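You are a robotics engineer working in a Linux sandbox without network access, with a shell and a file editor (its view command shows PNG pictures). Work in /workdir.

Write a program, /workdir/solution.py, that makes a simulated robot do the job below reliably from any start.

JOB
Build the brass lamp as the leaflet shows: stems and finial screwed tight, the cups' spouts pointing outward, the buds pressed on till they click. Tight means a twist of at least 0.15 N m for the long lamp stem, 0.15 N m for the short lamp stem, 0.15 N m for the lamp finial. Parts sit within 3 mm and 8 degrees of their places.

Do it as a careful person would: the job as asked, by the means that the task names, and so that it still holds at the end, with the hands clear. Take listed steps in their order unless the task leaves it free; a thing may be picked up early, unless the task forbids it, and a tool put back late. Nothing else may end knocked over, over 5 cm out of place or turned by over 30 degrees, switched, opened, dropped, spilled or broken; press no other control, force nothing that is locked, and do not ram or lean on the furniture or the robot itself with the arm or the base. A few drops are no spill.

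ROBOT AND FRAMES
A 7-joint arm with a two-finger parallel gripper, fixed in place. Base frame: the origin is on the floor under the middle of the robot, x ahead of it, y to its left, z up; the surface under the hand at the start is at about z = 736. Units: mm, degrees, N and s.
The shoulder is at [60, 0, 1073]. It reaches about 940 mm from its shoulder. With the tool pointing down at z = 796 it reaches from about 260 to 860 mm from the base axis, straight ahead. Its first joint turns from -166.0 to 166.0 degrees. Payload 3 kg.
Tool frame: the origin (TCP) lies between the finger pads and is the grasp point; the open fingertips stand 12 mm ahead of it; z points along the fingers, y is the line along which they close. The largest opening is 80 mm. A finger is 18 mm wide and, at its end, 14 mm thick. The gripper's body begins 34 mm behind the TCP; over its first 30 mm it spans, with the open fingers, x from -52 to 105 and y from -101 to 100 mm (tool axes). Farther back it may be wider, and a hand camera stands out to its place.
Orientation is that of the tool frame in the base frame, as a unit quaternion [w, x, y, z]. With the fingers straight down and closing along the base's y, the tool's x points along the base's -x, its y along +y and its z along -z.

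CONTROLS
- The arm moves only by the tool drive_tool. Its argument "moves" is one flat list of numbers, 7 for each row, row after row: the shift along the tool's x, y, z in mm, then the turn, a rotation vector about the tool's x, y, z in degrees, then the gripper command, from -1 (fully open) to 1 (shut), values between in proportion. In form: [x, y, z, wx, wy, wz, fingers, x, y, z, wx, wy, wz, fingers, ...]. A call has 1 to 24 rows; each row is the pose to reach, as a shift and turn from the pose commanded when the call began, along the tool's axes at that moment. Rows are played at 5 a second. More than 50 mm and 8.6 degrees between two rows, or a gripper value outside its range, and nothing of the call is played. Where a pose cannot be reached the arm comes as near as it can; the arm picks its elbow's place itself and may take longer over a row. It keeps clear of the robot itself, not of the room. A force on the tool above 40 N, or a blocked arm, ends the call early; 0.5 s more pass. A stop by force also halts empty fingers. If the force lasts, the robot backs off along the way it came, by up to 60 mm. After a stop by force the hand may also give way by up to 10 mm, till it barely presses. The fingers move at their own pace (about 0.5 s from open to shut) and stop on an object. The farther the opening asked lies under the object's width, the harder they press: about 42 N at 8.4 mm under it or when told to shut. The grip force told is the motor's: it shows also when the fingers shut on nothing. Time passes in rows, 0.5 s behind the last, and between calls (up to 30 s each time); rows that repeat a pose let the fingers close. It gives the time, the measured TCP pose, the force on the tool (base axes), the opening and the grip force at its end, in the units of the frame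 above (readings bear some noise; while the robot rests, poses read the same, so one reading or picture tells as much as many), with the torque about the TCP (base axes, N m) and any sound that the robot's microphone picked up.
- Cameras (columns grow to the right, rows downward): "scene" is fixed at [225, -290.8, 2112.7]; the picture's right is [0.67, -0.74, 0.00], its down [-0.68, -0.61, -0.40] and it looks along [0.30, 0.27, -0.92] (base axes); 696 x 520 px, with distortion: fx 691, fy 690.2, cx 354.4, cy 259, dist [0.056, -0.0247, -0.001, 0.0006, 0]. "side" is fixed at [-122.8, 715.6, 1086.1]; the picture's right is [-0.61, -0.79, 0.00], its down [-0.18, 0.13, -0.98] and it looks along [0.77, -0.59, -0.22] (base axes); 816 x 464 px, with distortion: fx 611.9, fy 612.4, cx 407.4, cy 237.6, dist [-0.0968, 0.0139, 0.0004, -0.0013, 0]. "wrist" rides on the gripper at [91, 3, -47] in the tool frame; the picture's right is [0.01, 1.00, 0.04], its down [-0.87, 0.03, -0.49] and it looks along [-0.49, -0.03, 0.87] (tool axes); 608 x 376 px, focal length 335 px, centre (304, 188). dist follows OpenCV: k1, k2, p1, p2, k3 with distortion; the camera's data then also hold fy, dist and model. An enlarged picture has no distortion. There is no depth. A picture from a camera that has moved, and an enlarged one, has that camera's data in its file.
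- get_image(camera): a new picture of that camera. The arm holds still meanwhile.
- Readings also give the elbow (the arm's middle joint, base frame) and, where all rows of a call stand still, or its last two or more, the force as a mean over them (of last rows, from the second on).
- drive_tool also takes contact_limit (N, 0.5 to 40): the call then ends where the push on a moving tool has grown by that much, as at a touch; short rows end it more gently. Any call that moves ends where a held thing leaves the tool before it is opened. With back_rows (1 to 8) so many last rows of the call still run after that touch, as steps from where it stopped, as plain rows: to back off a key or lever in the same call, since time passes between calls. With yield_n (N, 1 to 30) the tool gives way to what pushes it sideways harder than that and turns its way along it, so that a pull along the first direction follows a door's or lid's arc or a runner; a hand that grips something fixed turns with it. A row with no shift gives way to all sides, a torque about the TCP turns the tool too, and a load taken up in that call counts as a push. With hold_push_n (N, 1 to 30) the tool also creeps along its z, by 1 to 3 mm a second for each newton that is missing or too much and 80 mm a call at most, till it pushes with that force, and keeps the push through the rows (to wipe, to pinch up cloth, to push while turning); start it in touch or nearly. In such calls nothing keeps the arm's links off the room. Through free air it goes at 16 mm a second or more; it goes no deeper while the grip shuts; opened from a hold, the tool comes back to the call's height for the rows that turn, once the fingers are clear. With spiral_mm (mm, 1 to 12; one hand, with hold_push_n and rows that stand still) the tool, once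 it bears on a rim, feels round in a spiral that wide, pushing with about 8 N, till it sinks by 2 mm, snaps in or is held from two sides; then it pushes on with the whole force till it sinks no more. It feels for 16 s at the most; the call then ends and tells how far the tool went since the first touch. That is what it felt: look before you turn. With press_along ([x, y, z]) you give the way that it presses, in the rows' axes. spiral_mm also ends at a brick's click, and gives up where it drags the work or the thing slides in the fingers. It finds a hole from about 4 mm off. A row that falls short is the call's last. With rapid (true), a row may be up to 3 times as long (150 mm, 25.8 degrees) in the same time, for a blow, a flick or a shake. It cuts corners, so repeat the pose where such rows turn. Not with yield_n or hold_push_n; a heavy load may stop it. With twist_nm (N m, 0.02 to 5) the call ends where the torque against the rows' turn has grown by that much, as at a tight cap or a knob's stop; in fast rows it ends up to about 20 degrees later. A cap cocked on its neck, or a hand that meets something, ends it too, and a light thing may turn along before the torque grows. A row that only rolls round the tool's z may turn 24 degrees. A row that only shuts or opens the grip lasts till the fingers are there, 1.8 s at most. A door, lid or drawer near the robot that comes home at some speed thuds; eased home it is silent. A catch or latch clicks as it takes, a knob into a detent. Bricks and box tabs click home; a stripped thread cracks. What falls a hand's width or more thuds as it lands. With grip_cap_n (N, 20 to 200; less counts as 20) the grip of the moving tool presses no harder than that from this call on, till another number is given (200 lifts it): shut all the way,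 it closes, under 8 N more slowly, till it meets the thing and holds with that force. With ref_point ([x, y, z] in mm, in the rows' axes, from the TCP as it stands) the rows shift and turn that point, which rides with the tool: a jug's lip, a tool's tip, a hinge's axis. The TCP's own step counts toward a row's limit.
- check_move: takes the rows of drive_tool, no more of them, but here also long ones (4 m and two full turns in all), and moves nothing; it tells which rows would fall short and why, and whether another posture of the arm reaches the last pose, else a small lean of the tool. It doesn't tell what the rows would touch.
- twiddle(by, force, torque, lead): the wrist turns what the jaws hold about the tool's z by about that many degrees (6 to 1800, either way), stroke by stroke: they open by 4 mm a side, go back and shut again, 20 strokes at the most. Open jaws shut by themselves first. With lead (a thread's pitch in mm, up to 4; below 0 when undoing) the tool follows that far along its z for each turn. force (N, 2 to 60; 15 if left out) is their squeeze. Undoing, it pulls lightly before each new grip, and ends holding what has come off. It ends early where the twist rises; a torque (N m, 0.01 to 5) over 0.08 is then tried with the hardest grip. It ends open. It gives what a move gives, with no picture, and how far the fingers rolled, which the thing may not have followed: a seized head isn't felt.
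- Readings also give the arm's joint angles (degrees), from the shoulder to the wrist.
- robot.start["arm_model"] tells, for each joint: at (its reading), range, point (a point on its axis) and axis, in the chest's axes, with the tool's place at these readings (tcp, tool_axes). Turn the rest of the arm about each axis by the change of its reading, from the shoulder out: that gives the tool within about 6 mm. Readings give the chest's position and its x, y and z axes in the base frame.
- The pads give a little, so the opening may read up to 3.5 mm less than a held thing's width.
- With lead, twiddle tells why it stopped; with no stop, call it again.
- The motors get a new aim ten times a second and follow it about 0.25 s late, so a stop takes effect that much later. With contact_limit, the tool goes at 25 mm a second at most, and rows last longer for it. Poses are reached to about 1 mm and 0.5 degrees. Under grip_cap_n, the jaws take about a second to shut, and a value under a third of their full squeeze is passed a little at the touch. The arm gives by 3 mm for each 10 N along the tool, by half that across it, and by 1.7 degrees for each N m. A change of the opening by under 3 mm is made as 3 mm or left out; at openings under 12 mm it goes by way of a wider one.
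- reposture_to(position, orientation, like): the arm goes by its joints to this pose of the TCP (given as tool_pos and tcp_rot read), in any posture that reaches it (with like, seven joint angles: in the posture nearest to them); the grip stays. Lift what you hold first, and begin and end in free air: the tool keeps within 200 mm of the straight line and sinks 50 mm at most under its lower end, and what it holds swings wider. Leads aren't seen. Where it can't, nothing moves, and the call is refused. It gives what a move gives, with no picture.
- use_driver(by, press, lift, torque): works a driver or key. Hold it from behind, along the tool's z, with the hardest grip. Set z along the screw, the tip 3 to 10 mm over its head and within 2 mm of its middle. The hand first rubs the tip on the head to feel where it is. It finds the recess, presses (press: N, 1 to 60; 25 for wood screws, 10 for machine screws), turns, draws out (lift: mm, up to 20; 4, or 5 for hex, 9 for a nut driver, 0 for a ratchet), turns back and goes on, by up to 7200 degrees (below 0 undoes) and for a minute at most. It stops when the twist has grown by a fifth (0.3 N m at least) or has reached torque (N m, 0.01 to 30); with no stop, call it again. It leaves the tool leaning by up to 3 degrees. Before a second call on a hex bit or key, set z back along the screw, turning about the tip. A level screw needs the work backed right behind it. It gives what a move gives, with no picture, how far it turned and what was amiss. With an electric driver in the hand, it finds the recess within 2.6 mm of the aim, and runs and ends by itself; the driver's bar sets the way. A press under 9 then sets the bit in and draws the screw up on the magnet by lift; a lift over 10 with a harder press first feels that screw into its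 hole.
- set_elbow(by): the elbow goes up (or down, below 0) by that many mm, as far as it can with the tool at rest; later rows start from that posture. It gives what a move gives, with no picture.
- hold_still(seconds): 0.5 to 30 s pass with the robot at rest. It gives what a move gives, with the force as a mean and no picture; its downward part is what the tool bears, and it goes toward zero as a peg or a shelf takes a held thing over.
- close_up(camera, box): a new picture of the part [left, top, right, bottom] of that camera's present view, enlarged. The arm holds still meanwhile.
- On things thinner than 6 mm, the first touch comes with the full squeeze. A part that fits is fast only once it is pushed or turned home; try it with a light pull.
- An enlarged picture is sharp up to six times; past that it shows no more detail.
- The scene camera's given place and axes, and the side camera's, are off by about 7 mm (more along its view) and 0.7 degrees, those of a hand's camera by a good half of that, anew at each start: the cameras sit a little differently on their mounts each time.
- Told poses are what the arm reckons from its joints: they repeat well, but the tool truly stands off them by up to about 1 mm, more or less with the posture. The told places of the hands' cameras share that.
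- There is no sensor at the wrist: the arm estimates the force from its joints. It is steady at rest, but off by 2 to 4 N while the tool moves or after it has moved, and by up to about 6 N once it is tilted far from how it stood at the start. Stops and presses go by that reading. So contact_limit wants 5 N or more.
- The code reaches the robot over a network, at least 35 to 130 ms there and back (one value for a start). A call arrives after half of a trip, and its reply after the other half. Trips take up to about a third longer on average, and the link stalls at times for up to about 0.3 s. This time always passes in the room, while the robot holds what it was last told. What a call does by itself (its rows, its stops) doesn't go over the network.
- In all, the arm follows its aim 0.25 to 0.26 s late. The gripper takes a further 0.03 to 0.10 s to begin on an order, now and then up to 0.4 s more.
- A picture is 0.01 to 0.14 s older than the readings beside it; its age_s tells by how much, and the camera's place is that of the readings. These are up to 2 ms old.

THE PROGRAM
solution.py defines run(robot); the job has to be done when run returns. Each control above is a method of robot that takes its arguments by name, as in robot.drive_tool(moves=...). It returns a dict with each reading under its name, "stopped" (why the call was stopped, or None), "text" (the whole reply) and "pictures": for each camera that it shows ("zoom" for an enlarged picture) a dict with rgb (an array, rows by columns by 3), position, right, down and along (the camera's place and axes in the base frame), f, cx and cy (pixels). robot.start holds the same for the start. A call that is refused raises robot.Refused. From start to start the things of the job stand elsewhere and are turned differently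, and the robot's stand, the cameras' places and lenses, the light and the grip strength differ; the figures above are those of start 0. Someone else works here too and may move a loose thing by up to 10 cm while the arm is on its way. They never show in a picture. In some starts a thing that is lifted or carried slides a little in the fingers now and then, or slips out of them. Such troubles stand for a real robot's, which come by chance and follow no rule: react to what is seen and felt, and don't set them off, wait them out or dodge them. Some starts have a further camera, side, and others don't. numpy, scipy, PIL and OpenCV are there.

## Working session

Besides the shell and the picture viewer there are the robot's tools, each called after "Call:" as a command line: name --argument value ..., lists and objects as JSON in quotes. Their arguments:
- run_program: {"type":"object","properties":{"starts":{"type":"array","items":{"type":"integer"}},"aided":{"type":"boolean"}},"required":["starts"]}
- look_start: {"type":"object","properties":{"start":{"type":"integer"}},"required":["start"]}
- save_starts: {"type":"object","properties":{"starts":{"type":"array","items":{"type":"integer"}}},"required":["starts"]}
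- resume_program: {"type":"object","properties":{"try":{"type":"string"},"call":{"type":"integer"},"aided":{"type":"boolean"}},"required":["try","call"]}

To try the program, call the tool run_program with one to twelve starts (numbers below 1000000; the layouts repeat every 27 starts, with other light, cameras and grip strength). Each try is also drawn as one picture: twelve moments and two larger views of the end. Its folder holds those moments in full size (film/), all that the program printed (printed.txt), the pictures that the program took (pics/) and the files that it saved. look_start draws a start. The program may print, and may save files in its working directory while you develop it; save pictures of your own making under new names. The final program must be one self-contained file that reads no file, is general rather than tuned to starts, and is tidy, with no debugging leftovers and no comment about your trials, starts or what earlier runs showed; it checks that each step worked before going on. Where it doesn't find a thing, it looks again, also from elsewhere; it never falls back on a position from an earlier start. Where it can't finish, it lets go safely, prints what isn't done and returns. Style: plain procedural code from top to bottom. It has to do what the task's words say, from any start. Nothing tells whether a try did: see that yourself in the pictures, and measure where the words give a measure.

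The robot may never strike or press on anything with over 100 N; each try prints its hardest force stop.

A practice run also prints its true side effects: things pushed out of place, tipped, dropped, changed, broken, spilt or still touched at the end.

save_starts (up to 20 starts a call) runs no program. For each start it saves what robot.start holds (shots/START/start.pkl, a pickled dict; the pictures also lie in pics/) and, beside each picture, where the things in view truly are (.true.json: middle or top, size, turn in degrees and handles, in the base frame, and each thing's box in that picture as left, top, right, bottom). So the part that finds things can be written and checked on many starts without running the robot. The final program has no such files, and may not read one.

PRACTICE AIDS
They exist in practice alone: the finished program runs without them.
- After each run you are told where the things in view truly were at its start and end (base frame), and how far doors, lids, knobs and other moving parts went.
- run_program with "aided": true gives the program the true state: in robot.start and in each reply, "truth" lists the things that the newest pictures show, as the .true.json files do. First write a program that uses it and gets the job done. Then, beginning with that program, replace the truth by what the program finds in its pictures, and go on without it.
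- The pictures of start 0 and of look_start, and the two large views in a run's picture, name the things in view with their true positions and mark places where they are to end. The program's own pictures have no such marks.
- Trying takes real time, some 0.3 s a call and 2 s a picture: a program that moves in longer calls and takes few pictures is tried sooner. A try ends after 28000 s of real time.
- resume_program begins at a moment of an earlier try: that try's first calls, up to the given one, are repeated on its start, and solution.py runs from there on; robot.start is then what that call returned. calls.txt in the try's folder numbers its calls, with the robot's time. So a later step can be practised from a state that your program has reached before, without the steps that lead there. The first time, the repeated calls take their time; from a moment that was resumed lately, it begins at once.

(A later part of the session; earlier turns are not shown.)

```bash
cd /workdir && for s in 132 133 134 135 136 137 138 139 140 141 142 143; do echo "== $s"; grep -E "^(CAUGHT|SCREW|LAST TURN)|TWIST bowl" runs/024_start$s/log.txt | sed -e 's/the twist.*torque/TQ/' | cut -c1-190; done | head -330
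```

```text
== 132
CAUGHT long stem [-180.0, 75.0, 138.0, 83.0, -67.0, -145.0, 54.0]
SCREW 980.0 861.8 None [-180.0, 75.0, -123.0, 83.0, -67.0, -145.0, 54.0]
SCREW 1369.0 861.4 TQ asked for [-180.0, 75.0, -173.0, 83.0, -67.0, -145.0, 54.0]
LAST TURN 0.20 0.15 [-180.0, 75.0, -173.0, 83.0, -67.0, -145.0, 54.0]
LAST TURN 0.16 0.20 [-180.0, 75.0, -173.0, 83.0, -67.0, -145.0, 54.0]
CAUGHT short stem [-180.0, 75.0, -173.0, -11.0, -135.0, -145.0, 54.0]
SCREW 1130.0 919.3 None [-180.0, 75.0, -173.0, -10.0, 175.0, -145.0, 54.0]
SCREW 1380.0 917.9 TQ asked for [-180.0, 75.0, -176.0, -13.0, -91.0, -145.0, 54.0]
LAST TURN 0.17 0.17 [-180.0, 75.0, -177.0, -14.0, -92.0, -145.0, 54.0]
LAST TURN 0.24 0.11 [-180.0, 75.0, -177.0, -15.0, -94.0, -145.0, 54.0]
SCREW 1382.0 917.3 TQ asked for [-180.0, 75.0, -178.0, -16.0, -94.0, -145.0, 54.0]
LAST TURN 0.12 0.18 [-180.0, 75.0, -178.0, -17.0, -95.0, -145.0, 54.0]
LAST TURN 0.10 0.36 [-180.0, 75.0, -179.0, -18.0, -96.0, -145.0, 54.0]
   TWIST bowl [-0.93 -0.29 -0.62] 4.5 score 0.93 yaw -25.4
   TWIST bowl [-0.78 -0.15 -0.53] -0.2 score 0.95 yaw -30.0
CAUGHT finial [-180.0, 75.0, -178.0, -17.0, -95.0, 132.0, -144.0]
SCREW 940.0 968.2 None [-180.0, 75.0, -178.0, -17.0, -95.0, 132.0, -4.0]
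SCREW 1840.0 964.4 None [-180.0, 75.0, -178.0, -17.0, -95.0, 132.0, 179.0]
SCREW 2126.0 963.7 TQ asked for [-180.0, 75.0, -178.0, -17.0, -99.0, 128.0, -102.0]
LAST TURN 0.24 0.10 [-180.0, 75.0, -179.0, -18.0, -101.0, 126.0, -104.0]
LAST TURN 0.17 0.15 [180.0, 75.0, -180.0, -20.0, -103.0, 123.0, -107.0]
SCREW 2127.0 963.8 TQ asked for [180.0, 75.0, 180.0, -20.0, -103.0, 123.0, -108.0]
LAST TURN 0.17 0.10 [180.0, 75.0, 179.0, -21.0, -104.0, 122.0, -109.0]
LAST TURN 0.19 0.16 [180.0, 75.0, 179.0, -22.0, -106.0, 120.0, -111.0]
SCREW 2129.0 963.6 TQ asked for [180.0, 75.0, 179.0, -22.0, -106.0, 119.0, -112.0]
LAST TURN 0.16 0.12 [180.0, 75.0, 178.0, -22.0, -107.0, 118.0, -113.0]
LAST TURN 0.12 0.20 [180.0, 75.0, 178.0, -23.0, -109.0, 117.0, -115.0]
   TWIST bowl [-0.76  0.01 -0.7 ] -9.5 score 0.96 yaw 26.3
== 133
CAUGHT long stem [105.0, 140.0, -65.0, 53.0, 112.0, 15.0, -126.0]
SCREW 980.0 868.9 None [105.0, 140.0, 34.0, 53.0, 112.0, 15.0, -126.0]
SCREW 1369.0 868.1 TQ asked for [105.0, 139.0, -14.0, 53.0, 112.0, 15.0, -126.0]
LAST TURN 0.09 0.40 [105.0, 139.0, -16.0, 53.0, 112.0, 15.0, -126.0]
CAUGHT short stem [103.0, 137.0, -18.0, -2.0, -143.0, 15.0, -126.0]
SCREW 950.0 928.9 None [102.0, 137.0, -18.0, -2.0, -15.0, 15.0, -126.0]
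SCREW 1390.0 927.2 TQ asked for [102.0, 136.0, -21.0, -5.0, -96.0, 15.0, -126.0]
LAST TURN -0.08 0.34 [102.0, 136.0, -21.0, -6.0, -98.0, 15.0, -126.0]
   TWIST bowl [-0.14 -0.23 -0.34] -4.7 score 0.87 yaw -21.5
   TWIST bowl [ 0.11  0.25 -0.48] -0.3 score 0.86 yaw -89.2
CAUGHT finial [102.0, 136.0, -20.0, -4.0, -96.0, -143.0, 31.0]
SCREW 940.0 977.9 None [102.0, 136.0, -20.0, -4.0, -96.0, -143.0, 170.0]
SCREW 1840.0 974.5 None [102.0, 136.0, -20.0, -4.0, -96.0, -143.0, -13.0]
SCREW 2100.0 973.8 TQ asked for [102.0, 136.0, -23.0, -7.0, -105.0, -153.0, 71.0]
LAST TURN 0.02 0.14 [102.0, 136.0, -24.0, -8.0, -106.0, -154.0, 69.0]
LAST TURN 0.01 0.27 [102.0, 136.0, -25.0, -10.0, -109.0, -157.0, 65.0]
   TWIST bowl [ 0.16  0.32 -0.56] -8.6 score 0.90 yaw -31.1
== 134
CAUGHT long stem [22.0, 129.0, 147.0, 157.0, 177.0, 116.0, 104.0]
SCREW 930.0 861.0 None [22.0, 128.0, -66.0, 157.0, 177.0, 116.0, 104.0]
SCREW 1379.0 860.3 TQ asked for [22.0, 129.0, -162.0, 157.0, 177.0, 116.0, 104.0]
LAST TURN 0.07 0.34 [22.0, 128.0, -165.0, 157.0, 177.0, 116.0, 104.0]
CAUGHT short stem [22.0, 128.0, -165.0, 77.0, 153.0, 116.0, 104.0]
SCREW 1120.0 920.4 None [22.0, 128.0, -165.0, 77.0, 113.0, 116.0, 104.0]
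SCREW 1380.0 919.3 TQ asked for [22.0, 129.0, -166.0, 76.0, -158.0, 116.0, 104.0]
LAST TURN -0.01 0.28 [22.0, 129.0, -167.0, 74.0, -160.0, 116.0, 104.0]
   TWIST bowl [ 0.26 -0.35 -0.67] 0.3 score 0.90 yaw -81.7
CAUGHT finial [22.0, 129.0, -167.0, 75.0, -159.0, 7.0, 52.0]
SCREW 940.0 970.7 None [22.0, 129.0, -167.0, 75.0, -159.0, 7.0, -167.0]
SCREW 1840.0 967.2 None [22.0, 129.0, -167.0, 75.0, -159.0, 7.0, 20.0]
SCREW 2126.0 966.1 TQ asked for [22.0, 129.0, -167.0, 75.0, -163.0, 3.0, 92.0]
LAST TURN 0.10 0.08 [22.0, 129.0, -167.0, 74.0, -164.0, 2.0, 90.0]
LAST TURN 0.00 0.24 [22.0, 128.0, -168.0, 72.0, -166.0, -1.0, 87.0]
   TWIST bowl [-0.07 -0.23 -0.86] -6.7 score 0.90 yaw -19.1
== 135
CAUGHT long stem [160.0, 134.0, 10.0, -18.0, 41.0, 96.0, 43.0]
SCREW 980.0 856.9 None [160.0, 134.0, 108.0, -18.0, 41.0, 96.0, 43.0]
SCREW 1636.0 857.1 None [150.0, 124.0, 50.0, -18.0, 41.0, 96.0, 43.0]
SCREW 1637.0 857.0 TQ asked for [150.0, 124.0, 50.0, -18.0, 41.0, 96.0, 43.0]
LAST TURN -0.03 0.13 [150.0, 124.0, 50.0, -18.0, 41.0, 96.0, 43.0]
LAST TURN -0.03 0.10 [150.0, 124.0, 50.0, -18.0, 41.0, 96.0, 43.0]
SCREW 1638.0 857.2 TQ asked for [150.0, 124.0, 50.0, -18.0, 41.0, 96.0, 43.0]
LAST TURN -0.02 0.06 [150.0, 124.0, 50.0, -18.0, 41.0, 96.0, 43.0]
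LAST TURN -0.02 0.09 [150.0, 124.0, 49.0, -18.0, 41.0, 96.0, 43.0]
SCREW 1640.0 857.2 TQ asked for [150.0, 124.0, 49.0, -18.0, 41.0, 96.0, 43.0]
LAST TURN -0.05 0.10 [150.0, 124.0, 49.0, -18.0, 41.0, 96.0, 43.0]
LAST TURN -0.04 0.07 [150.0, 124.0, 49.0, -18.0, 41.0, 96.0, 43.0]
SCREW 1642.0 857.7 TQ asked for [149.0, 123.0, 49.0, -18.0, 41.0, 96.0, 43.0]
LAST TURN -0.03 0.07 [149.0, 123.0, 49.0, -18.0, 41.0, 96.0, 43.0]
LAST TURN -0.02 0.05 [149.0, 123.0, 49.0, -18.0, 41.0, 96.0, 43.0]
CAUGHT short stem [149.0, 123.0, 49.0, -71.0, -102.0, 96.0, 43.0]
SCREW 1120.0 915.4 None [149.0, 123.0, 49.0, -71.0, -139.0, 96.0, 43.0]
SCREW 1405.0 914.0 TQ asked for [149.0, 123.0, 47.0, -73.0, -56.0, 96.0, 43.0]
LAST TURN -0.01 0.16 [149.0, 123.0, 46.0, -75.0, -58.0, 96.0, 43.0]
LAST TURN -0.03 0.12 [149.0, 123.0, 45.0, -76.0, -59.0, 96.0, 43.0]
SCREW 1407.0 914.0 TQ asked for [149.0, 123.0, 45.0, -76.0, -59.0, 96.0, 43.0]
LAST TURN -0.04 0.14 [149.0, 123.0, 45.0, -77.0, -60.0, 96.0, 43.0]
LAST TURN 0.04 0.09 [149.0, 123.0, 44.0, -77.0, -61.0, 96.0, 43.0]
SCREW 1409.0 914.4 TQ asked for [149.0, 123.0, 44.0, -77.0, -61.0, 96.0, 43.0]
LAST TURN 0.02 0.12 [149.0, 123.0, 44.0, -78.0, -62.0, 96.0, 43.0]
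LAST TURN -0.00 0.15 [149.0, 123.0, 43.0, -79.0, -62.0, 96.0, 43.0]
SCREW 1411.0 914.4 TQ asked for [149.0, 123.0, 43.0, -79.0, -63.0, 96.0, 43.0]
LAST TURN 0.02 0.12 [149.0, 123.0, 43.0, -80.0, -63.0, 96.0, 43.0]
LAST TURN -0.02 0.14 [149.0, 123.0, 42.0, -80.0, -64.0, 96.0, 43.0]
SCREW 1413.0 914.0 TQ asked for [149.0, 123.0, 42.0, -80.0, -64.0, 96.0, 43.0]
LAST TURN -0.02 0.15 [149.0, 123.0, 42.0, -81.0, -65.0, 96.0, 43.0]
LAST TURN 0.01 0.11 [149.0, 123.0, 42.0, -81.0, -65.0, 96.0, 43.0]
   TWIST bowl [-0.55 -0.62 -0.69] -0.4 score 0.96 yaw -94.1
CAUGHT finial [149.0, 123.0, 42.0, -81.0, -64.0, -4.0, -136.0]
SCREW 940.0 964.3 None [149.0, 123.0, 42.0, -81.0, -64.0, -4.0, 5.0]
SCREW 1840.0 960.8 None [149.0, 123.0, 42.0, -81.0, -64.0, -4.0, -174.0]
SCREW 2126.0 960.3 TQ asked for [149.0, 123.0, 42.0, -81.0, -66.0, -6.0, -91.0]
LAST TURN 0.02 0.11 [149.0, 123.0, 42.0, -81.0, -67.0, -6.0, -91.0]
LAST TURN 0.02 0.09 [149.0, 123.0, 42.0, -82.0, -68.0, -8.0, -93.0]
SCREW 2127.0 960.8 TQ asked for [149.0, 123.0, 41.0, -82.0, -68.0, -8.0, -93.0]
LAST TURN 0.03 0.06 [149.0, 123.0, 41.0, -82.0, -69.0, -9.0, -94.0]
LAST TURN 0.01 0.10 [149.0, 123.0, 41.0, -83.0, -70.0, -10.0, -95.0]
SCREW 2129.0 961.2 TQ asked for [149.0, 123.0, 41.0, -83.0, -70.0, -10.0, -95.0]
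LAST TURN 0.02 0.05 [149.0, 123.0, 41.0, -83.0, -70.0, -11.0, -96.0]
LAST TURN 0.03 0.09 [149.0, 123.0, 40.0, -84.0, -71.0, -12.0, -97.0]
SCREW 2131.0 961.4 TQ asked for [149.0, 123.0, 40.0, -84.0, -72.0, -12.0, -98.0]
LAST TURN -0.02 0.08 [149.0, 123.0, 40.0, -84.0, -72.0, -13.0, -98.0]
LAST TURN 0.01 0.14 [149.0, 123.0, 40.0, -85.0, -73.0, -14.0, -99.0]
   TWIST bowl [-0.47 -0.66 -1.04] -6.3 score 0.97 yaw -32.0
== 136
CAUGHT long stem [-68.0, 76.0, 115.0, 158.0, 126.0, 108.0, 74.0]
SCREW 980.0 859.9 None [-68.0, 76.0, -146.0, 158.0, 126.0, 108.0, 74.0]
SCREW 1880.0 859.5 None [-82.0, 61.0, 151.0, 158.0, 126.0, 108.0, 74.0]
SCREW 1881.0 859.7 TQ asked for [-82.0, 61.0, 151.0, 158.0, 126.0, 108.0, 74.0]
LAST TURN 0.01 0.04 [-82.0, 61.0, 151.0, 158.0, 126.0, 108.0, 74.0]
LAST TURN -0.12 0.00 [-82.0, 61.0, 151.0, 158.0, 126.0, 108.0, 74.0]
SCREW 2426.0 860.0 None [-92.0, 51.0, 138.0, 158.0, 126.0, 108.0, 74.0]
SCREW 2542.0 860.5 TQ asked for [-94.0, 49.0, 136.0, 158.0, 126.0, 108.0, 74.0]
LAST TURN -0.01 0.06 [-94.0, 49.0, 136.0, 158.0, 126.0, 108.0, 74.0]
LAST TURN -0.02 0.03 [-94.0, 49.0, 136.0, 158.0, 126.0, 108.0, 74.0]
SCREW 2544.0 860.1 TQ asked for [-95.0, 48.0, 136.0, 158.0, 126.0, 108.0, 74.0]
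LAST TURN -0.08 0.11 [-95.0, 48.0, 136.0, 158.0, 126.0, 108.0, 74.0]
LAST TURN -0.08 0.12 [-95.0, 48.0, 136.0, 158.0, 126.0, 108.0, 74.0]
CAUGHT short stem [-95.0, 48.0, 136.0, 70.0, -24.0, 108.0, 74.0]
SCREW 980.0 919.3 None [-95.0, 48.0, 136.0, 70.0, 77.0, 108.0, 74.0]
SCREW 1436.0 918.5 TQ asked for [-96.0, 47.0, 135.0, 69.0, 24.0, 108.0, 74.0]
LAST TURN -0.06 0.17 [-96.0, 47.0, 133.0, 67.0, 22.0, 108.0, 74.0]
LAST TURN -0.15 0.09 [-96.0, 47.0, 133.0, 67.0, 22.0, 108.0, 74.0]
SCREW 1437.0 918.5 TQ asked for [-96.0, 47.0, 132.0, 66.0, 21.0, 108.0, 74.0]
LAST TURN -0.07 -0.00 [-96.0, 47.0, 132.0, 66.0, 21.0, 108.0, 74.0]
LAST TURN -0.10 0.05 [-96.0, 47.0, 132.0, 65.0, 20.0, 108.0, 74.0]
SCREW 1439.0 917.9 TQ asked for [-96.0, 47.0, 132.0, 65.0, 20.0, 108.0, 74.0]
LAST TURN -0.07 0.09 [-96.0, 47.0, 131.0, 64.0, 18.0, 108.0, 74.0]
LAST TURN -0.18 0.05 [-96.0, 47.0, 130.0, 64.0, 18.0, 108.0, 74.0]
SCREW 1440.0 917.8 TQ asked for [-96.0, 47.0, 130.0, 63.0, 18.0, 108.0, 74.0]
LAST TURN -0.01 0.03 [-96.0, 47.0, 130.0, 63.0, 17.0, 108.0, 74.0]
LAST TURN -0.07 0.02 [-96.0, 47.0, 130.0, 63.0, 17.0, 108.0, 74.0]
SCREW 1442.0 917.5 TQ asked for [-96.0, 47.0, 129.0, 62.0, 17.0, 108.0, 74.0]
LAST TURN -0.14 0.18 [-96.0, 47.0, 129.0, 62.0, 16.0, 108.0, 74.0]
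LAST TURN -0.09 0.07 [-96.0, 47.0, 129.0, 61.0, 16.0, 108.0, 74.0]
   TWIST bowl [-0.2  -0.23 -0.81] -0.7 score 0.94 yaw -96.3
CAUGHT finial [-96.0, 47.0, 129.0, 62.0, 16.0, -6.0, 108.0]
SCREW 930.0 968.2 None [-96.0, 47.0, 129.0, 62.0, 16.0, -6.0, -102.0]
SCREW 1830.0 965.6 None [-96.0, 47.0, 129.0, 62.0, 16.0, -6.0, 78.0]
SCREW 2116.0 964.6 TQ asked for [-96.0, 47.0, 129.0, 61.0, 13.0, -9.0, 152.0]
LAST TURN -0.15 0.02 [-96.0, 47.0, 129.0, 61.0, 12.0, -10.0, 151.0]
LAST TURN -0.17 0.05 [-96.0, 47.0, 129.0, 60.0, 11.0, -11.0, 150.0]
SCREW 2117.0 964.1 TQ asked for [-96.0, 47.0, 128.0, 60.0, 11.0, -11.0, 150.0]
LAST TURN -0.21 0.10 [-96.0, 47.0, 128.0, 60.0, 11.0, -12.0, 149.0]
LAST TURN -0.28 0.11 [-96.0, 47.0, 128.0, 59.0, 10.0, -13.0, 148.0]
SCREW 2119.0 964.0 TQ asked for [-96.0, 47.0, 128.0, 59.0, 10.0, -13.0, 148.0]
LAST TURN -0.27 0.04 [-96.0, 47.0, 128.0, 59.0, 9.0, -14.0, 147.0]
LAST TURN -0.24 0.03 [-96.0, 47.0, 128.0, 59.0, 9.0, -14.0, 146.0]
SCREW 2121.0 963.7 TQ asked for [-96.0, 47.0, 127.0, 58.0, 8.0, -15.0, 146.0]
LAST TURN -0.19 0.04 [-96.0, 47.0, 127.0, 58.0, 8.0, -15.0, 145.0]
LAST TURN -0.20 0.09 [-96.0, 47.0, 127.0, 58.0, 7.0, -16.0, 145.0]
   TWIST bowl [-0.28 -0.04 -0.68] -7.4 score 0.91 yaw -34.8
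== 137
CAUGHT long stem [102.0, 58.0, 135.0, -89.0, -50.0, -147.0, -167.0]
SCREW 970.0 857.8 None [102.0, 58.0, -115.0, -89.0, -50.0, -147.0, -167.0]
SCREW 1441.0 857.4 TQ asked for [101.0, 58.0, -176.0, -89.0, -50.0, -147.0, -167.0]
LAST TURN 0.07 0.11 [101.0, 58.0, -176.0, -89.0, -50.0, -147.0, -167.0]
LAST TURN 0.04 0.00 [101.0, 58.0, -176.0, -89.0, -50.0, -147.0, -167.0]
SCREW 1678.0 857.0 TQ asked for [98.0, 55.0, -179.0, -89.0, -50.0, -147.0, -167.0]
LAST TURN -0.00 0.27 [98.0, 55.0, -179.0, -89.0, -50.0, -147.0, -167.0]
CAUGHT short stem [98.0, 55.0, -179.0, -151.0, 162.0, -147.0, -167.0]
SCREW 1120.0 918.5 None [98.0, 55.0, -179.0, -151.0, 121.0, -147.0, -167.0]
SCREW 1380.0 917.9 TQ asked for [98.0, 55.0, 180.0, -153.0, -151.0, -147.0, -167.0]
LAST TURN -0.02 0.21 [98.0, 55.0, 179.0, -154.0, -152.0, -147.0, -167.0]
LAST TURN -0.00 0.08 [98.0, 55.0, 178.0, -155.0, -153.0, -147.0, -167.0]
SCREW 1409.0 918.3 TQ asked for [98.0, 55.0, 178.0, -155.0, -153.0, -147.0, -167.0]
LAST TURN 0.01 0.10 [98.0, 55.0, 178.0, -155.0, -154.0, -147.0, -167.0]
LAST TURN -0.10 0.25 [98.0, 55.0, 178.0, -156.0, -154.0, -147.0, -167.0]
   TWIST bowl [ 0.09 -0.3  -0.59] 0.7 score 0.94 yaw -22.1
CAUGHT finial [98.0, 55.0, 179.0, -154.0, -152.0, 140.0, 36.0]
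SCREW 940.0 965.4 None [98.0, 55.0, 179.0, -154.0, -152.0, 140.0, 177.0]
SCREW 2020.0 961.0 None [98.0, 55.0, 179.0, -154.0, -152.0, 140.0, -174.0]
SCREW 2107.0 960.6 TQ asked for [98.0, 55.0, 178.0, -155.0, -157.0, 135.0, 77.0]
LAST TURN 0.15 -0.05 [98.0, 55.0, 178.0, -155.0, -157.0, 134.0, 77.0]
LAST TURN 0.04 0.17 [98.0, 55.0, 177.0, -156.0, -158.0, 133.0, 76.0]
SCREW 2109.0 960.9 TQ asked for [98.0, 55.0, 177.0, -156.0, -159.0, 133.0, 75.0]
LAST TURN 0.03 0.09 [98.0, 55.0, 177.0, -157.0, -159.0, 132.0, 75.0]
LAST TURN -0.00 0.15 [98.0, 55.0, 177.0, -157.0, -160.0, 131.0, 74.0]
SCREW 2111.0 961.3 TQ asked for [98.0, 54.0, 176.0, -157.0, -160.0, 131.0, 73.0]
LAST TURN 0.05 0.01 [98.0, 54.0, 176.0, -158.0, -161.0, 130.0, 73.0]
LAST TURN 0.02 0.03 [98.0, 54.0, 176.0, -158.0, -161.0, 130.0, 72.0]
SCREW 2113.0 961.6 TQ asked for [98.0, 54.0, 176.0, -158.0, -161.0, 130.0, 72.0]
LAST TURN 0.05 0.11 [98.0, 54.0, 176.0, -158.0, -162.0, 129.0, 71.0]
LAST TURN 0.07 0.08 [98.0, 54.0, 176.0, -159.0, -162.0, 128.0, 71.0]
== 138
CAUGHT long stem [34.0, 58.0, -44.0, 165.0, 54.0, 142.0, 133.0]
SCREW 980.0 862.4 None [34.0, 58.0, 52.0, 165.0, 54.0, 142.0, 133.0]
SCREW 1584.0 863.2 TQ asked for [28.0, 52.0, 5.0, 165.0, 54.0, 142.0, 133.0]
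LAST TURN -0.04 0.23 [28.0, 52.0, 4.0, 165.0, 54.0, 142.0, 133.0]
CAUGHT short stem [28.0, 52.0, 4.0, 115.0, -84.0, 142.0, 133.0]
SCREW 1130.0 922.4 None [28.0, 52.0, 4.0, 115.0, -127.0, 142.0, 133.0]
SCREW 1391.0 921.7 TQ asked for [28.0, 52.0, 2.0, 113.0, -41.0, 142.0, 133.0]
LAST TURN -0.01 0.24 [28.0, 52.0, 1.0, 112.0, -42.0, 142.0, 133.0]
   TWIST bowl [-0.    0.13 -0.02] -2.3 score 0.92 yaw 21.3
CAUGHT finial [24.0, 48.0, -2.0, 109.0, -45.0, 112.0, 76.0]
SCREW 1120.0 970.6 None [24.0, 48.0, -2.0, 109.0, -45.0, 112.0, 35.0]
SCREW 2010.0 967.4 None [24.0, 48.0, -2.0, 109.0, -45.0, 112.0, -135.0]
SCREW 2121.0 967.5 TQ asked for [24.0, 48.0, -3.0, 108.0, -49.0, 108.0, 121.0]
LAST TURN 0.03 0.16 [24.0, 48.0, -3.0, 107.0, -49.0, 107.0, 120.0]
LAST TURN 0.18 0.04 [24.0, 48.0, -3.0, 107.0, -50.0, 106.0, 119.0]
SCREW 2123.0 967.8 TQ asked for [24.0, 48.0, -4.0, 106.0, -51.0, 105.0, 117.0]
LAST TURN 0.04 0.17 [24.0, 48.0, -4.0, 106.0, -52.0, 104.0, 117.0]
LAST TURN 0.06 0.13 [24.0, 48.0, -4.0, 105.0, -53.0, 103.0, 116.0]
SCREW 2125.0 967.8 TQ asked for [24.0, 48.0, -5.0, 105.0, -53.0, 103.0, 115.0]
LAST TURN 0.07 0.09 [24.0, 48.0, -5.0, 105.0, -54.0, 102.0, 114.0]
LAST TURN 0.07 0.10 [24.0, 48.0, -5.0, 104.0, -54.0, 101.0, 114.0]
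SCREW 2127.0 967.5 TQ asked for [24.0, 48.0, -5.0, 104.0, -55.0, 101.0, 113.0]
LAST TURN 0.07 0.21 [24.0, 48.0, -5.0, 104.0, -55.0, 100.0, 113.0]
LAST TURN 0.11 0.13 [24.0, 48.0, -6.0, 104.0, -55.0, 100.0, 112.0]
   TWIST bowl [-0.01  0.21 -0.07] -8.6 score 0.92 yaw 81.7
== 139
CAUGHT long stem [127.0, 117.0, -23.0, 72.0, 88.0, -5.0, 175.0]
SCREW 970.0 862.9 None [127.0, 117.0, 88.0, 72.0, 88.0, -5.0, 175.0]
SCREW 1385.0 861.0 TQ asked for [127.0, 117.0, 22.0, 72.0, 88.0, -5.0, 175.0]
LAST TURN -0.04 0.11 [127.0, 117.0, 22.0, 72.0, 88.0, -5.0, 175.0]
LAST TURN -0.07 -0.03 [127.0, 117.0, 22.0, 72.0, 88.0, -5.0, 175.0]
SCREW 1386.0 861.4 TQ asked for [127.0, 117.0, 22.0, 72.0, 88.0, -5.0, 175.0]
LAST TURN -0.12 0.07 [127.0, 117.0, 22.0, 72.0, 88.0, -5.0, 175.0]
LAST TURN -0.11 0.08 [127.0, 117.0, 22.0, 72.0, 88.0, -5.0, 175.0]
SCREW 1388.0 861.8 TQ asked for [127.0, 117.0, 22.0, 72.0, 88.0, -5.0, 175.0]
LAST TURN -0.14 0.13 [127.0, 117.0, 22.0, 72.0, 88.0, -5.0, 175.0]
LAST TURN -0.19 0.01 [127.0, 117.0, 22.0, 72.0, 88.0, -5.0, 175.0]
SCREW 1390.0 861.6 TQ asked for [127.0, 117.0, 22.0, 72.0, 88.0, -5.0, 175.0]
LAST TURN -0.16 0.10 [127.0, 117.0, 22.0, 72.0, 88.0, -5.0, 175.0]
LAST TURN -0.19 0.07 [127.0, 117.0, 22.0, 72.0, 88.0, -5.0, 175.0]
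SCREW 1392.0 861.9 TQ asked for [127.0, 116.0, 22.0, 72.0, 88.0, -5.0, 175.0]
LAST TURN -0.19 0.09 [127.0, 116.0, 22.0, 72.0, 88.0, -5.0, 175.0]
LAST TURN -0.20 0.09 [127.0, 116.0, 21.0, 72.0, 88.0, -5.0, 175.0]
CAUGHT short stem [127.0, 116.0, 21.0, -102.0, -80.0, -5.0, 175.0]
SCREW 970.0 922.8 None [127.0, 116.0, 21.0, -102.0, 28.0, -5.0, 175.0]
SCREW 1385.0 921.0 TQ asked for [127.0, 116.0, 21.0, -103.0, -29.0, -5.0, 175.0]
LAST TURN -0.23 0.33 [127.0, 116.0, 17.0, -107.0, -34.0, -5.0, 175.0]
== 140
CAUGHT long stem [103.0, 144.0, 166.0, 10.0, 120.0, 103.0, 100.0]
SCREW 970.0 854.9 None [103.0, 144.0, -83.0, 10.0, 120.0, 103.0, 100.0]
SCREW 1385.0 852.4 TQ asked for [101.0, 142.0, -147.0, 10.0, 120.0, 103.0, 100.0]
LAST TURN -0.02 0.21 [101.0, 142.0, -147.0, 10.0, 120.0, 103.0, 100.0]
LAST TURN -0.02 0.47 [101.0, 142.0, -148.0, 10.0, 120.0, 103.0, 100.0]
CAUGHT short stem [101.0, 142.0, -148.0, -65.0, -139.0, 103.0, 100.0]
SCREW 970.0 914.9 None [101.0, 142.0, -148.0, -65.0, -30.0, 103.0, 100.0]
SCREW 1384.0 913.5 TQ asked for [101.0, 141.0, -147.0, -63.0, -83.0, 103.0, 100.0]
LAST TURN 0.06 0.27 [101.0, 141.0, -151.0, -68.0, -92.0, 103.0, 100.0]
   TWIST bowl [-0.2  -0.78 -0.66] -0.9 score 0.93 yaw -81.0
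CAUGHT finial [101.0, 141.0, -150.0, -67.0, -91.0, 9.0, -128.0]
SCREW 970.0 962.7 None [101.0, 141.0, -150.0, -67.0, -91.0, 9.0, -18.0]
SCREW 1870.0 959.6 None [101.0, 141.0, -150.0, -67.0, -91.0, 9.0, 164.0]
SCREW 2104.0 958.7 TQ asked for [101.0, 141.0, -153.0, -70.0, -102.0, -1.0, -90.0]
LAST TURN -0.19 0.23 [101.0, 141.0, -154.0, -72.0, -104.0, -5.0, -95.0]
   TWIST bowl [-0.38 -0.56 -0.95] -10.7 score 0.92 yaw -23.5
== 141
CAUGHT long stem [133.0, 88.0, -139.0, -138.0, 133.0, 23.0, -147.0]
SCREW 980.0 856.0 None [133.0, 88.0, -38.0, -138.0, 133.0, 23.0, -147.0]
SCREW 1395.0 854.8 TQ asked for [132.0, 87.0, -90.0, -138.0, 133.0, 23.0, -147.0]
LAST TURN 0.02 0.32 [132.0, 87.0, -94.0, -138.0, 133.0, 23.0, -147.0]
CAUGHT short stem [132.0, 87.0, -94.0, 170.0, 111.0, 23.0, -147.0]
SCREW 940.0 916.0 None [132.0, 87.0, -94.0, 170.0, -110.0, 23.0, -147.0]
SCREW 1381.0 913.6 TQ asked for [132.0, 87.0, -95.0, 169.0, 157.0, 23.0, -147.0]
LAST TURN -0.04 0.18 [132.0, 87.0, -95.0, 168.0, 156.0, 23.0, -147.0]
LAST TURN -0.03 0.09 [132.0, 87.0, -96.0, 167.0, 155.0, 23.0, -147.0]
SCREW 1383.0 913.8 TQ asked for [132.0, 87.0, -96.0, 167.0, 155.0, 23.0, -147.0]
LAST TURN -0.05 0.17 [132.0, 87.0, -97.0, 166.0, 154.0, 23.0, -147.0]
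LAST TURN -0.08 0.14 [132.0, 87.0, -97.0, 165.0, 153.0, 23.0, -147.0]
SCREW 1385.0 913.8 TQ asked for [132.0, 87.0, -98.0, 165.0, 153.0, 23.0, -147.0]
LAST TURN -0.03 0.11 [132.0, 87.0, -98.0, 164.0, 152.0, 23.0, -147.0]
LAST TURN 0.01 -0.02 [132.0, 87.0, -99.0, 164.0, 151.0, 23.0, -147.0]
SCREW 1387.0 913.8 TQ asked for [132.0, 87.0, -99.0, 163.0, 151.0, 23.0, -147.0]
LAST TURN -0.13 0.25 [132.0, 87.0, -99.0, 163.0, 151.0, 23.0, -147.0]
   TWIST bowl [-0.41 -0.19 -0.21] -0.3 score 0.90 yaw -136.8
CAUGHT finial [132.0, 87.0, -98.0, 164.0, 152.0, -118.0, 135.0]
SCREW 940.0 966.1 None [132.0, 87.0, -98.0, 164.0, 152.0, -118.0, -85.0]
SCREW 1840.0 962.5 None [132.0, 87.0, -98.0, 164.0, 152.0, -118.0, 95.0]
SCREW 2101.0 961.7 TQ asked for [132.0, 87.0, -98.0, 164.0, 149.0, -121.0, 177.0]
LAST TURN -0.04 0.21 [132.0, 87.0, -99.0, 163.0, 148.0, -123.0, 175.0]
LAST TURN 0.06 0.14 [132.0, 87.0, -99.0, 162.0, 146.0, -125.0, 173.0]
SCREW 2103.0 961.4 TQ asked for [132.0, 87.0, -99.0, 162.0, 146.0, -125.0, 172.0]
LAST TURN -0.02 0.20 [132.0, 86.0, -100.0, 161.0, 145.0, -126.0, 171.0]
LAST TURN -0.01 0.13 [132.0, 86.0, -100.0, 161.0, 144.0, -128.0, 169.0]
SCREW 2105.0 961.3 TQ asked for [132.0, 86.0, -100.0, 160.0, 143.0, -128.0, 169.0]
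LAST TURN 0.04 -0.02 [132.0, 86.0, -101.0, 160.0, 143.0, -129.0, 168.0]
LAST TURN 0.09 0.10 [132.0, 86.0, -101.0, 159.0, 142.0, -130.0, 167.0]
SCREW 2107.0 961.5 TQ asked for [132.0, 86.0, -101.0, 159.0, 141.0, -130.0, 167.0]
LAST TURN -0.04 0.10 [132.0, 86.0, -102.0, 159.0, 141.0, -131.0, 166.0]
LAST TURN 0.01 0.06 [132.0, 86.0, -102.0, 158.0, 140.0, -132.0, 164.0]
   TWIST bowl [-0.49 -0.24 -0.18] -7.8 score 0.88 yaw -78.5
== 142
CAUGHT long stem [7.0, 48.0, -52.0, 89.0, 101.0, 21.0, -79.0]
SCREW 940.0 853.2 None [7.0, 48.0, 87.0, 89.0, 101.0, 21.0, -79.0]
SCREW 1394.0 850.4 TQ asked for [6.0, 47.0, -9.0, 89.0, 101.0, 21.0, -79.0]
LAST TURN 0.09 0.24 [6.0, 47.0, -9.0, 89.0, 101.0, 21.0, -79.0]
CAUGHT short stem [6.0, 47.0, -9.0, -3.0, -42.0, 21.0, -79.0]
SCREW 950.0 913.2 None [6.0, 47.0, -9.0, -3.0, 88.0, 21.0, -79.0]
SCREW 1390.0 912.1 TQ asked for [5.0, 47.0, -12.0, -6.0, 0.0, 21.0, -79.0]
LAST TURN 0.05 0.13 [5.0, 47.0, -13.0, -7.0, -1.0, 21.0, -79.0]
LAST TURN 0.07 0.26 [5.0, 47.0, -14.0, -9.0, -3.0, 21.0, -79.0]
   TWIST bowl [-1.   -0.38 -0.57] 1.1 score 0.94 yaw -92.3
CAUGHT finial [5.0, 47.0, -13.0, -9.0, -3.0, -75.0, 134.0]
SCREW 940.0 962.9 None [5.0, 47.0, -13.0, -8.0, -3.0, -74.0, -86.0]
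SCREW 1840.0 959.3 None [5.0, 47.0, -13.0, -8.0, -3.0, -74.0, 100.0]
SCREW 2100.0 958.1 TQ asked for [6.0, 47.0, -14.0, -9.0, -8.0, -80.0, 174.0]
LAST TURN 0.04 0.26 [6.0, 47.0, -14.0, -10.0, -10.0, -82.0, 171.0]
   TWIST bowl [-1.2  -0.37 -0.51] -5.4 score 0.96 yaw -28.4
== 143
CAUGHT long stem [-150.0, 146.0, 91.0, 37.0, -76.0, 120.0, 59.0]
SCREW 960.0 861.7 None [-150.0, 146.0, -115.0, 37.0, -76.0, 120.0, 59.0]
SCREW 1444.0 861.2 TQ asked for [-150.0, 145.0, 143.0, 37.0, -76.0, 120.0, 59.0]
LAST TURN 0.08 0.11 [-150.0, 145.0, 143.0, 37.0, -76.0, 120.0, 59.0]
LAST TURN 0.08 0.19 [-150.0, 145.0, 143.0, 37.0, -76.0, 120.0, 59.0]
CAUGHT short stem [-151.0, 145.0, 143.0, -116.0, 61.0, 120.0, 59.0]
SCREW 960.0 922.6 None [-150.0, 145.0, 143.0, -116.0, -153.0, 120.0, 59.0]
SCREW 1435.0 921.4 TQ asked for [-151.0, 145.0, 134.0, -125.0, 101.0, 120.0, 59.0]
LAST TURN 0.04 0.32 [-151.0, 145.0, 129.0, -131.0, 92.0, 120.0, 59.0]
```

```bash
cd /workdir && cat dev/c.sh dev/q.py dev/seq.py | head -60; grep -c crack runs/024_start*/log.txt
```

```text
#!/bin/bash
# c.sh RUN FROM TO [width]: calls
awk -v a=$2 -v b=$3 '/^  #/{n=substr($1,2)+0} n>=a && n<=b' /workdir/runs/$1/log.txt | grep -v "get_image\|close_up" | sed 's/ T=\[[^]]*\]//; s/; the commanded pose is now the measured one//; s/drive_tool//; s/ mF=\[[^]]*\]//' | cut -c1-${4:-260}
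import sys,re
for l in open(f'/workdir/runs/{sys.argv[1]}/log.txt'):
    if l.startswith('  #') and ' q=' in l and 'get_image' not in l and 'close_up' not in l:
        n=int(l.split()[0][1:])
        if int(sys.argv[2])<=n<=int(sys.argv[3]):
            p=eval(re.search(r' p=(\S+)',l)[1]); m=re.search(r' n=(\d+)',l)
            print(n,l.split()[1][:5],m and m[1],'r',round(((p[0]-60)**2+p[1]**2)**.5),'z',round(p[2]),re.search(r' q=(\S+)',l)[1],'OUT'*('out of reach' in l))
"""seq.py RUN...: compact story of a run"""
import sys,re
for run in sys.argv[1:]:
    out=[];n=0;last=None
    for l in open(f'/workdir/runs/{run}/log.txt'):
        if l.startswith('  #'):
            n=int(l.split()[0][1:])
            if 'to=[0.0,0.0,0.0,0.0,0.0,0.0,1.0]' in l and 'n=2' in l and last: out.append(last); last=None
            if 'leant' in l or 'passed its limit' in l or 'blocked' in l: out.append(f'!!HIT#{n}')
            if re.search('heard=.*(thud|crack)',l): out.append(f'!thud#{n}')
        elif l.startswith('PICK'):
            m=re.match(r"PICK ([a-z ]+) \[.*tilt (\d+).*'regrasps': (\d).*\} ([\d.e-]+)",l)
            if m: last=f"| {n} {m[1].replace(' stem','')}{'' if m[2]=='0' else '/'+m[2]}{'' if m[3]=='0' else ' r'+m[3]}{'' if float(m[4])<1 else ' L%.0f'%float(m[4])}"
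        elif l.startswith('   touch'): 
            z=float(l.strip(' ]\n').split()[-1]); out.append('down'+(f'({z:.0f})' if abs(z+0.7)>2 else ''))
        elif l.startswith('SLIP ON'): out.append('ON'+re.search(r' (-?[\d.]+) \[',l)[1])
        elif l.startswith('SPIRAL'): out.append('sp'+re.search(r' (-?[\d.]+) \[',l)[1])
        elif l.startswith('PRESSED'): out.append('' if 'snap' in l else 'NOSNAP')
        elif l.startswith('SCREW') and 'None' not in l: out.append('scr'+l.split()[1][:-2])
        elif l.startswith('MISHAP'): out.append(f"<<{n} {l[7:].split('[')[0][:48]}>>")
        elif l.startswith('   TWIST'): out.append('t'+re.search(r'\] (-?[\d.]+) score',l)[1])
        elif l.startswith('NOTE'): out.append('{'+l[5:].strip()+'}')
    s=re.sub(' +',' ',' '.join(out)); s=re.sub(r' t-?[01]\.\d(?= |$)','',s); s=re.sub(r'ON-?[01]\.\d','ON',s); s=s.replace(' down |',' |').replace(' the ',' ').replace("isn't lying as it was","gone").replace("hand can't get at","no grasp")
    print(run,s)
runs/024_start132/log.txt:0
runs/024_start133/log.txt:0
runs/024_start134/log.txt:0
runs/024_start135/log.txt:0
runs/024_start136/log.txt:0
runs/024_start137/log.txt:0
runs/024_start138/log.txt:0
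runs/024_start139/log.txt:0
runs/024_start140/log.txt:0
runs/024_start141/log.txt:0
runs/024_start142/log.txt:0
runs/024_start143/log.txt:0
```

```bash
cd /workdir && python3 dev/seq.py 024_start139 024_start143 024_start138 024_start141
```

```text
024_start139 | 68 dish ON | 97 finial/91 r2 down <<121 bud isn't where it was >> | 163 bud/90 r1 L43 | 188 bud | 214 long/89 r1 L32 | 239 long ON5.1 sp4.9 scr1385 scr1386 scr1388 scr1390 scr1392 | 510 branch L20 <<514 branch left fingers >> | 566 branch L20 ON | 598 short ON5.4 sp5.1 scr1385 | 654 cup ON | 675 cup ON | 696 cup ON | 719 cup <<723 cup left fingers >> | 768 cup ON <<786 no grasp cup >> <<825 no grasp cup >> <<859 no grasp cup >> <<893 no grasp cup >> <<927 no grasp cup >> <<965 no grasp cup >> <<1009 no grasp cup >> <<1043 no grasp cup >> <<1077 no grasp cup >> <<1113 no grasp cup >> <<1155 no grasp cup >> <<1197 no grasp cup >>
024_start143 <<63 fingers met something on their way to di>> | 107 dish ON <<136 fingers met something on their way to bu>> <<178 fingers met something on their way to bu>> | 222 bud/90 r2 L15 | 247 finial/90 r2 L15 | 273 long/93 r1 L47 down(1) | 309 long ON4.9 sp4.7 scr1444 | 394 branch L20 ON | 426 short/91 r1 L50 down !!HIT#452 | 450 short ON4.6 sp4.5 scr1435 | 506 cup ON <<529 fingers met something on their way to cu>> | 571 cup ON | 594 cup ON <<618 fingers met something on their way to cu>> <<670 fingers met something on their way to cu>> <<714 fingers met something on their way to cu>> <<756 fingers met something on their way to cu>> <<798 fingers met something on their way to cu>> <<840 fingers met something on their way to cu>> <<882 fingers met something on their way to cu>> <<924 fingers met something on their way to cu>> <<966 fingers met something on their way to cu>> <<1008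 fingers met something on their way to cu>> <<1050 fingers met something on their way to cu>> | 1090 cup r1 L30 down <<1116 fingers met something on their way to cu>>
024_start138 | 68 dish L20 ON | 95 cup | 119 bud | 149 long/90 r2 | 173 long/90 r1 L33 | 197 long ON5.0 sp4.5 scr1584 | 254 branch ON | 283 short/92 r1 L30 | 307 short ON4.4 sp4.2 scr1391 | 367 cup ON | 390 cup ON | 415 cup ON | 439 cup ON | 464 cup r1 | 490 cup ON17.3 sp-0.6 | 518 bud ON | 539 bud ON | 561 bud ON | 584 bud/90 r2 | 610 bud/90 r1 L48 | 638 bud ON | 664 bowl L20 down(2) <<682 no grasp bud >> | 728 bud/90 r2 L44 | 757 bud/90 r2 | 782 bud/90 r1 L43 | 824 bud/90 r1 L48 | 850 bud ON NOSNAP <<872 arm fell short of a pose >> | 920 bowl ON t2.0 t-2.3 | 947 finial/89 r2 | 973 finial/89 r1 L42 | 1005 finial ON7.8 sp8.4 scr2121 scr2123 scr2125 scr2127 t2.0 t-8.6
024_start141 | 78 dish ON | 105 short/90 r2 L15 <<108 arm fell short of a pose >> | 160 short/94 r2 L11 | 184 bud/90 r2 | 218 finial/89 r2 L34 | 242 bud/90 r1 L48 | 266 long/91 r1 L49 | 294 long ON5.8 sp5.5 scr1395 | 354 branch ON | 383 short/94 r1 L47 | 409 short ON5.3 sp5.3 scr1381 scr1383 scr1385 scr1387 | 608 cup ON | 629 cup ON | 652 cup ON | 673 cup ON | 697 cup ON | 727 bud ON | 751 bud/90 r1 L43 | 778 bud ON | 802 bud/90 r1 L32 | 834 bud/90 r1 L32 | 858 bud ON | 882 bud/90 r2 | 909 bud/90 r1 L43 | 934 bud ON | 957 bud/90 r2 L20 | 986 bud/90 r1 L32 | 1010 bud ON | 1042 bowl L30 ON <<1069 finial isn't where it was >> | 1121 finial/90 r1 L48 | 1147 finial ON8.3 sp8.3 scr2101 scr2103 scr2105 scr2107 t-7.8
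```

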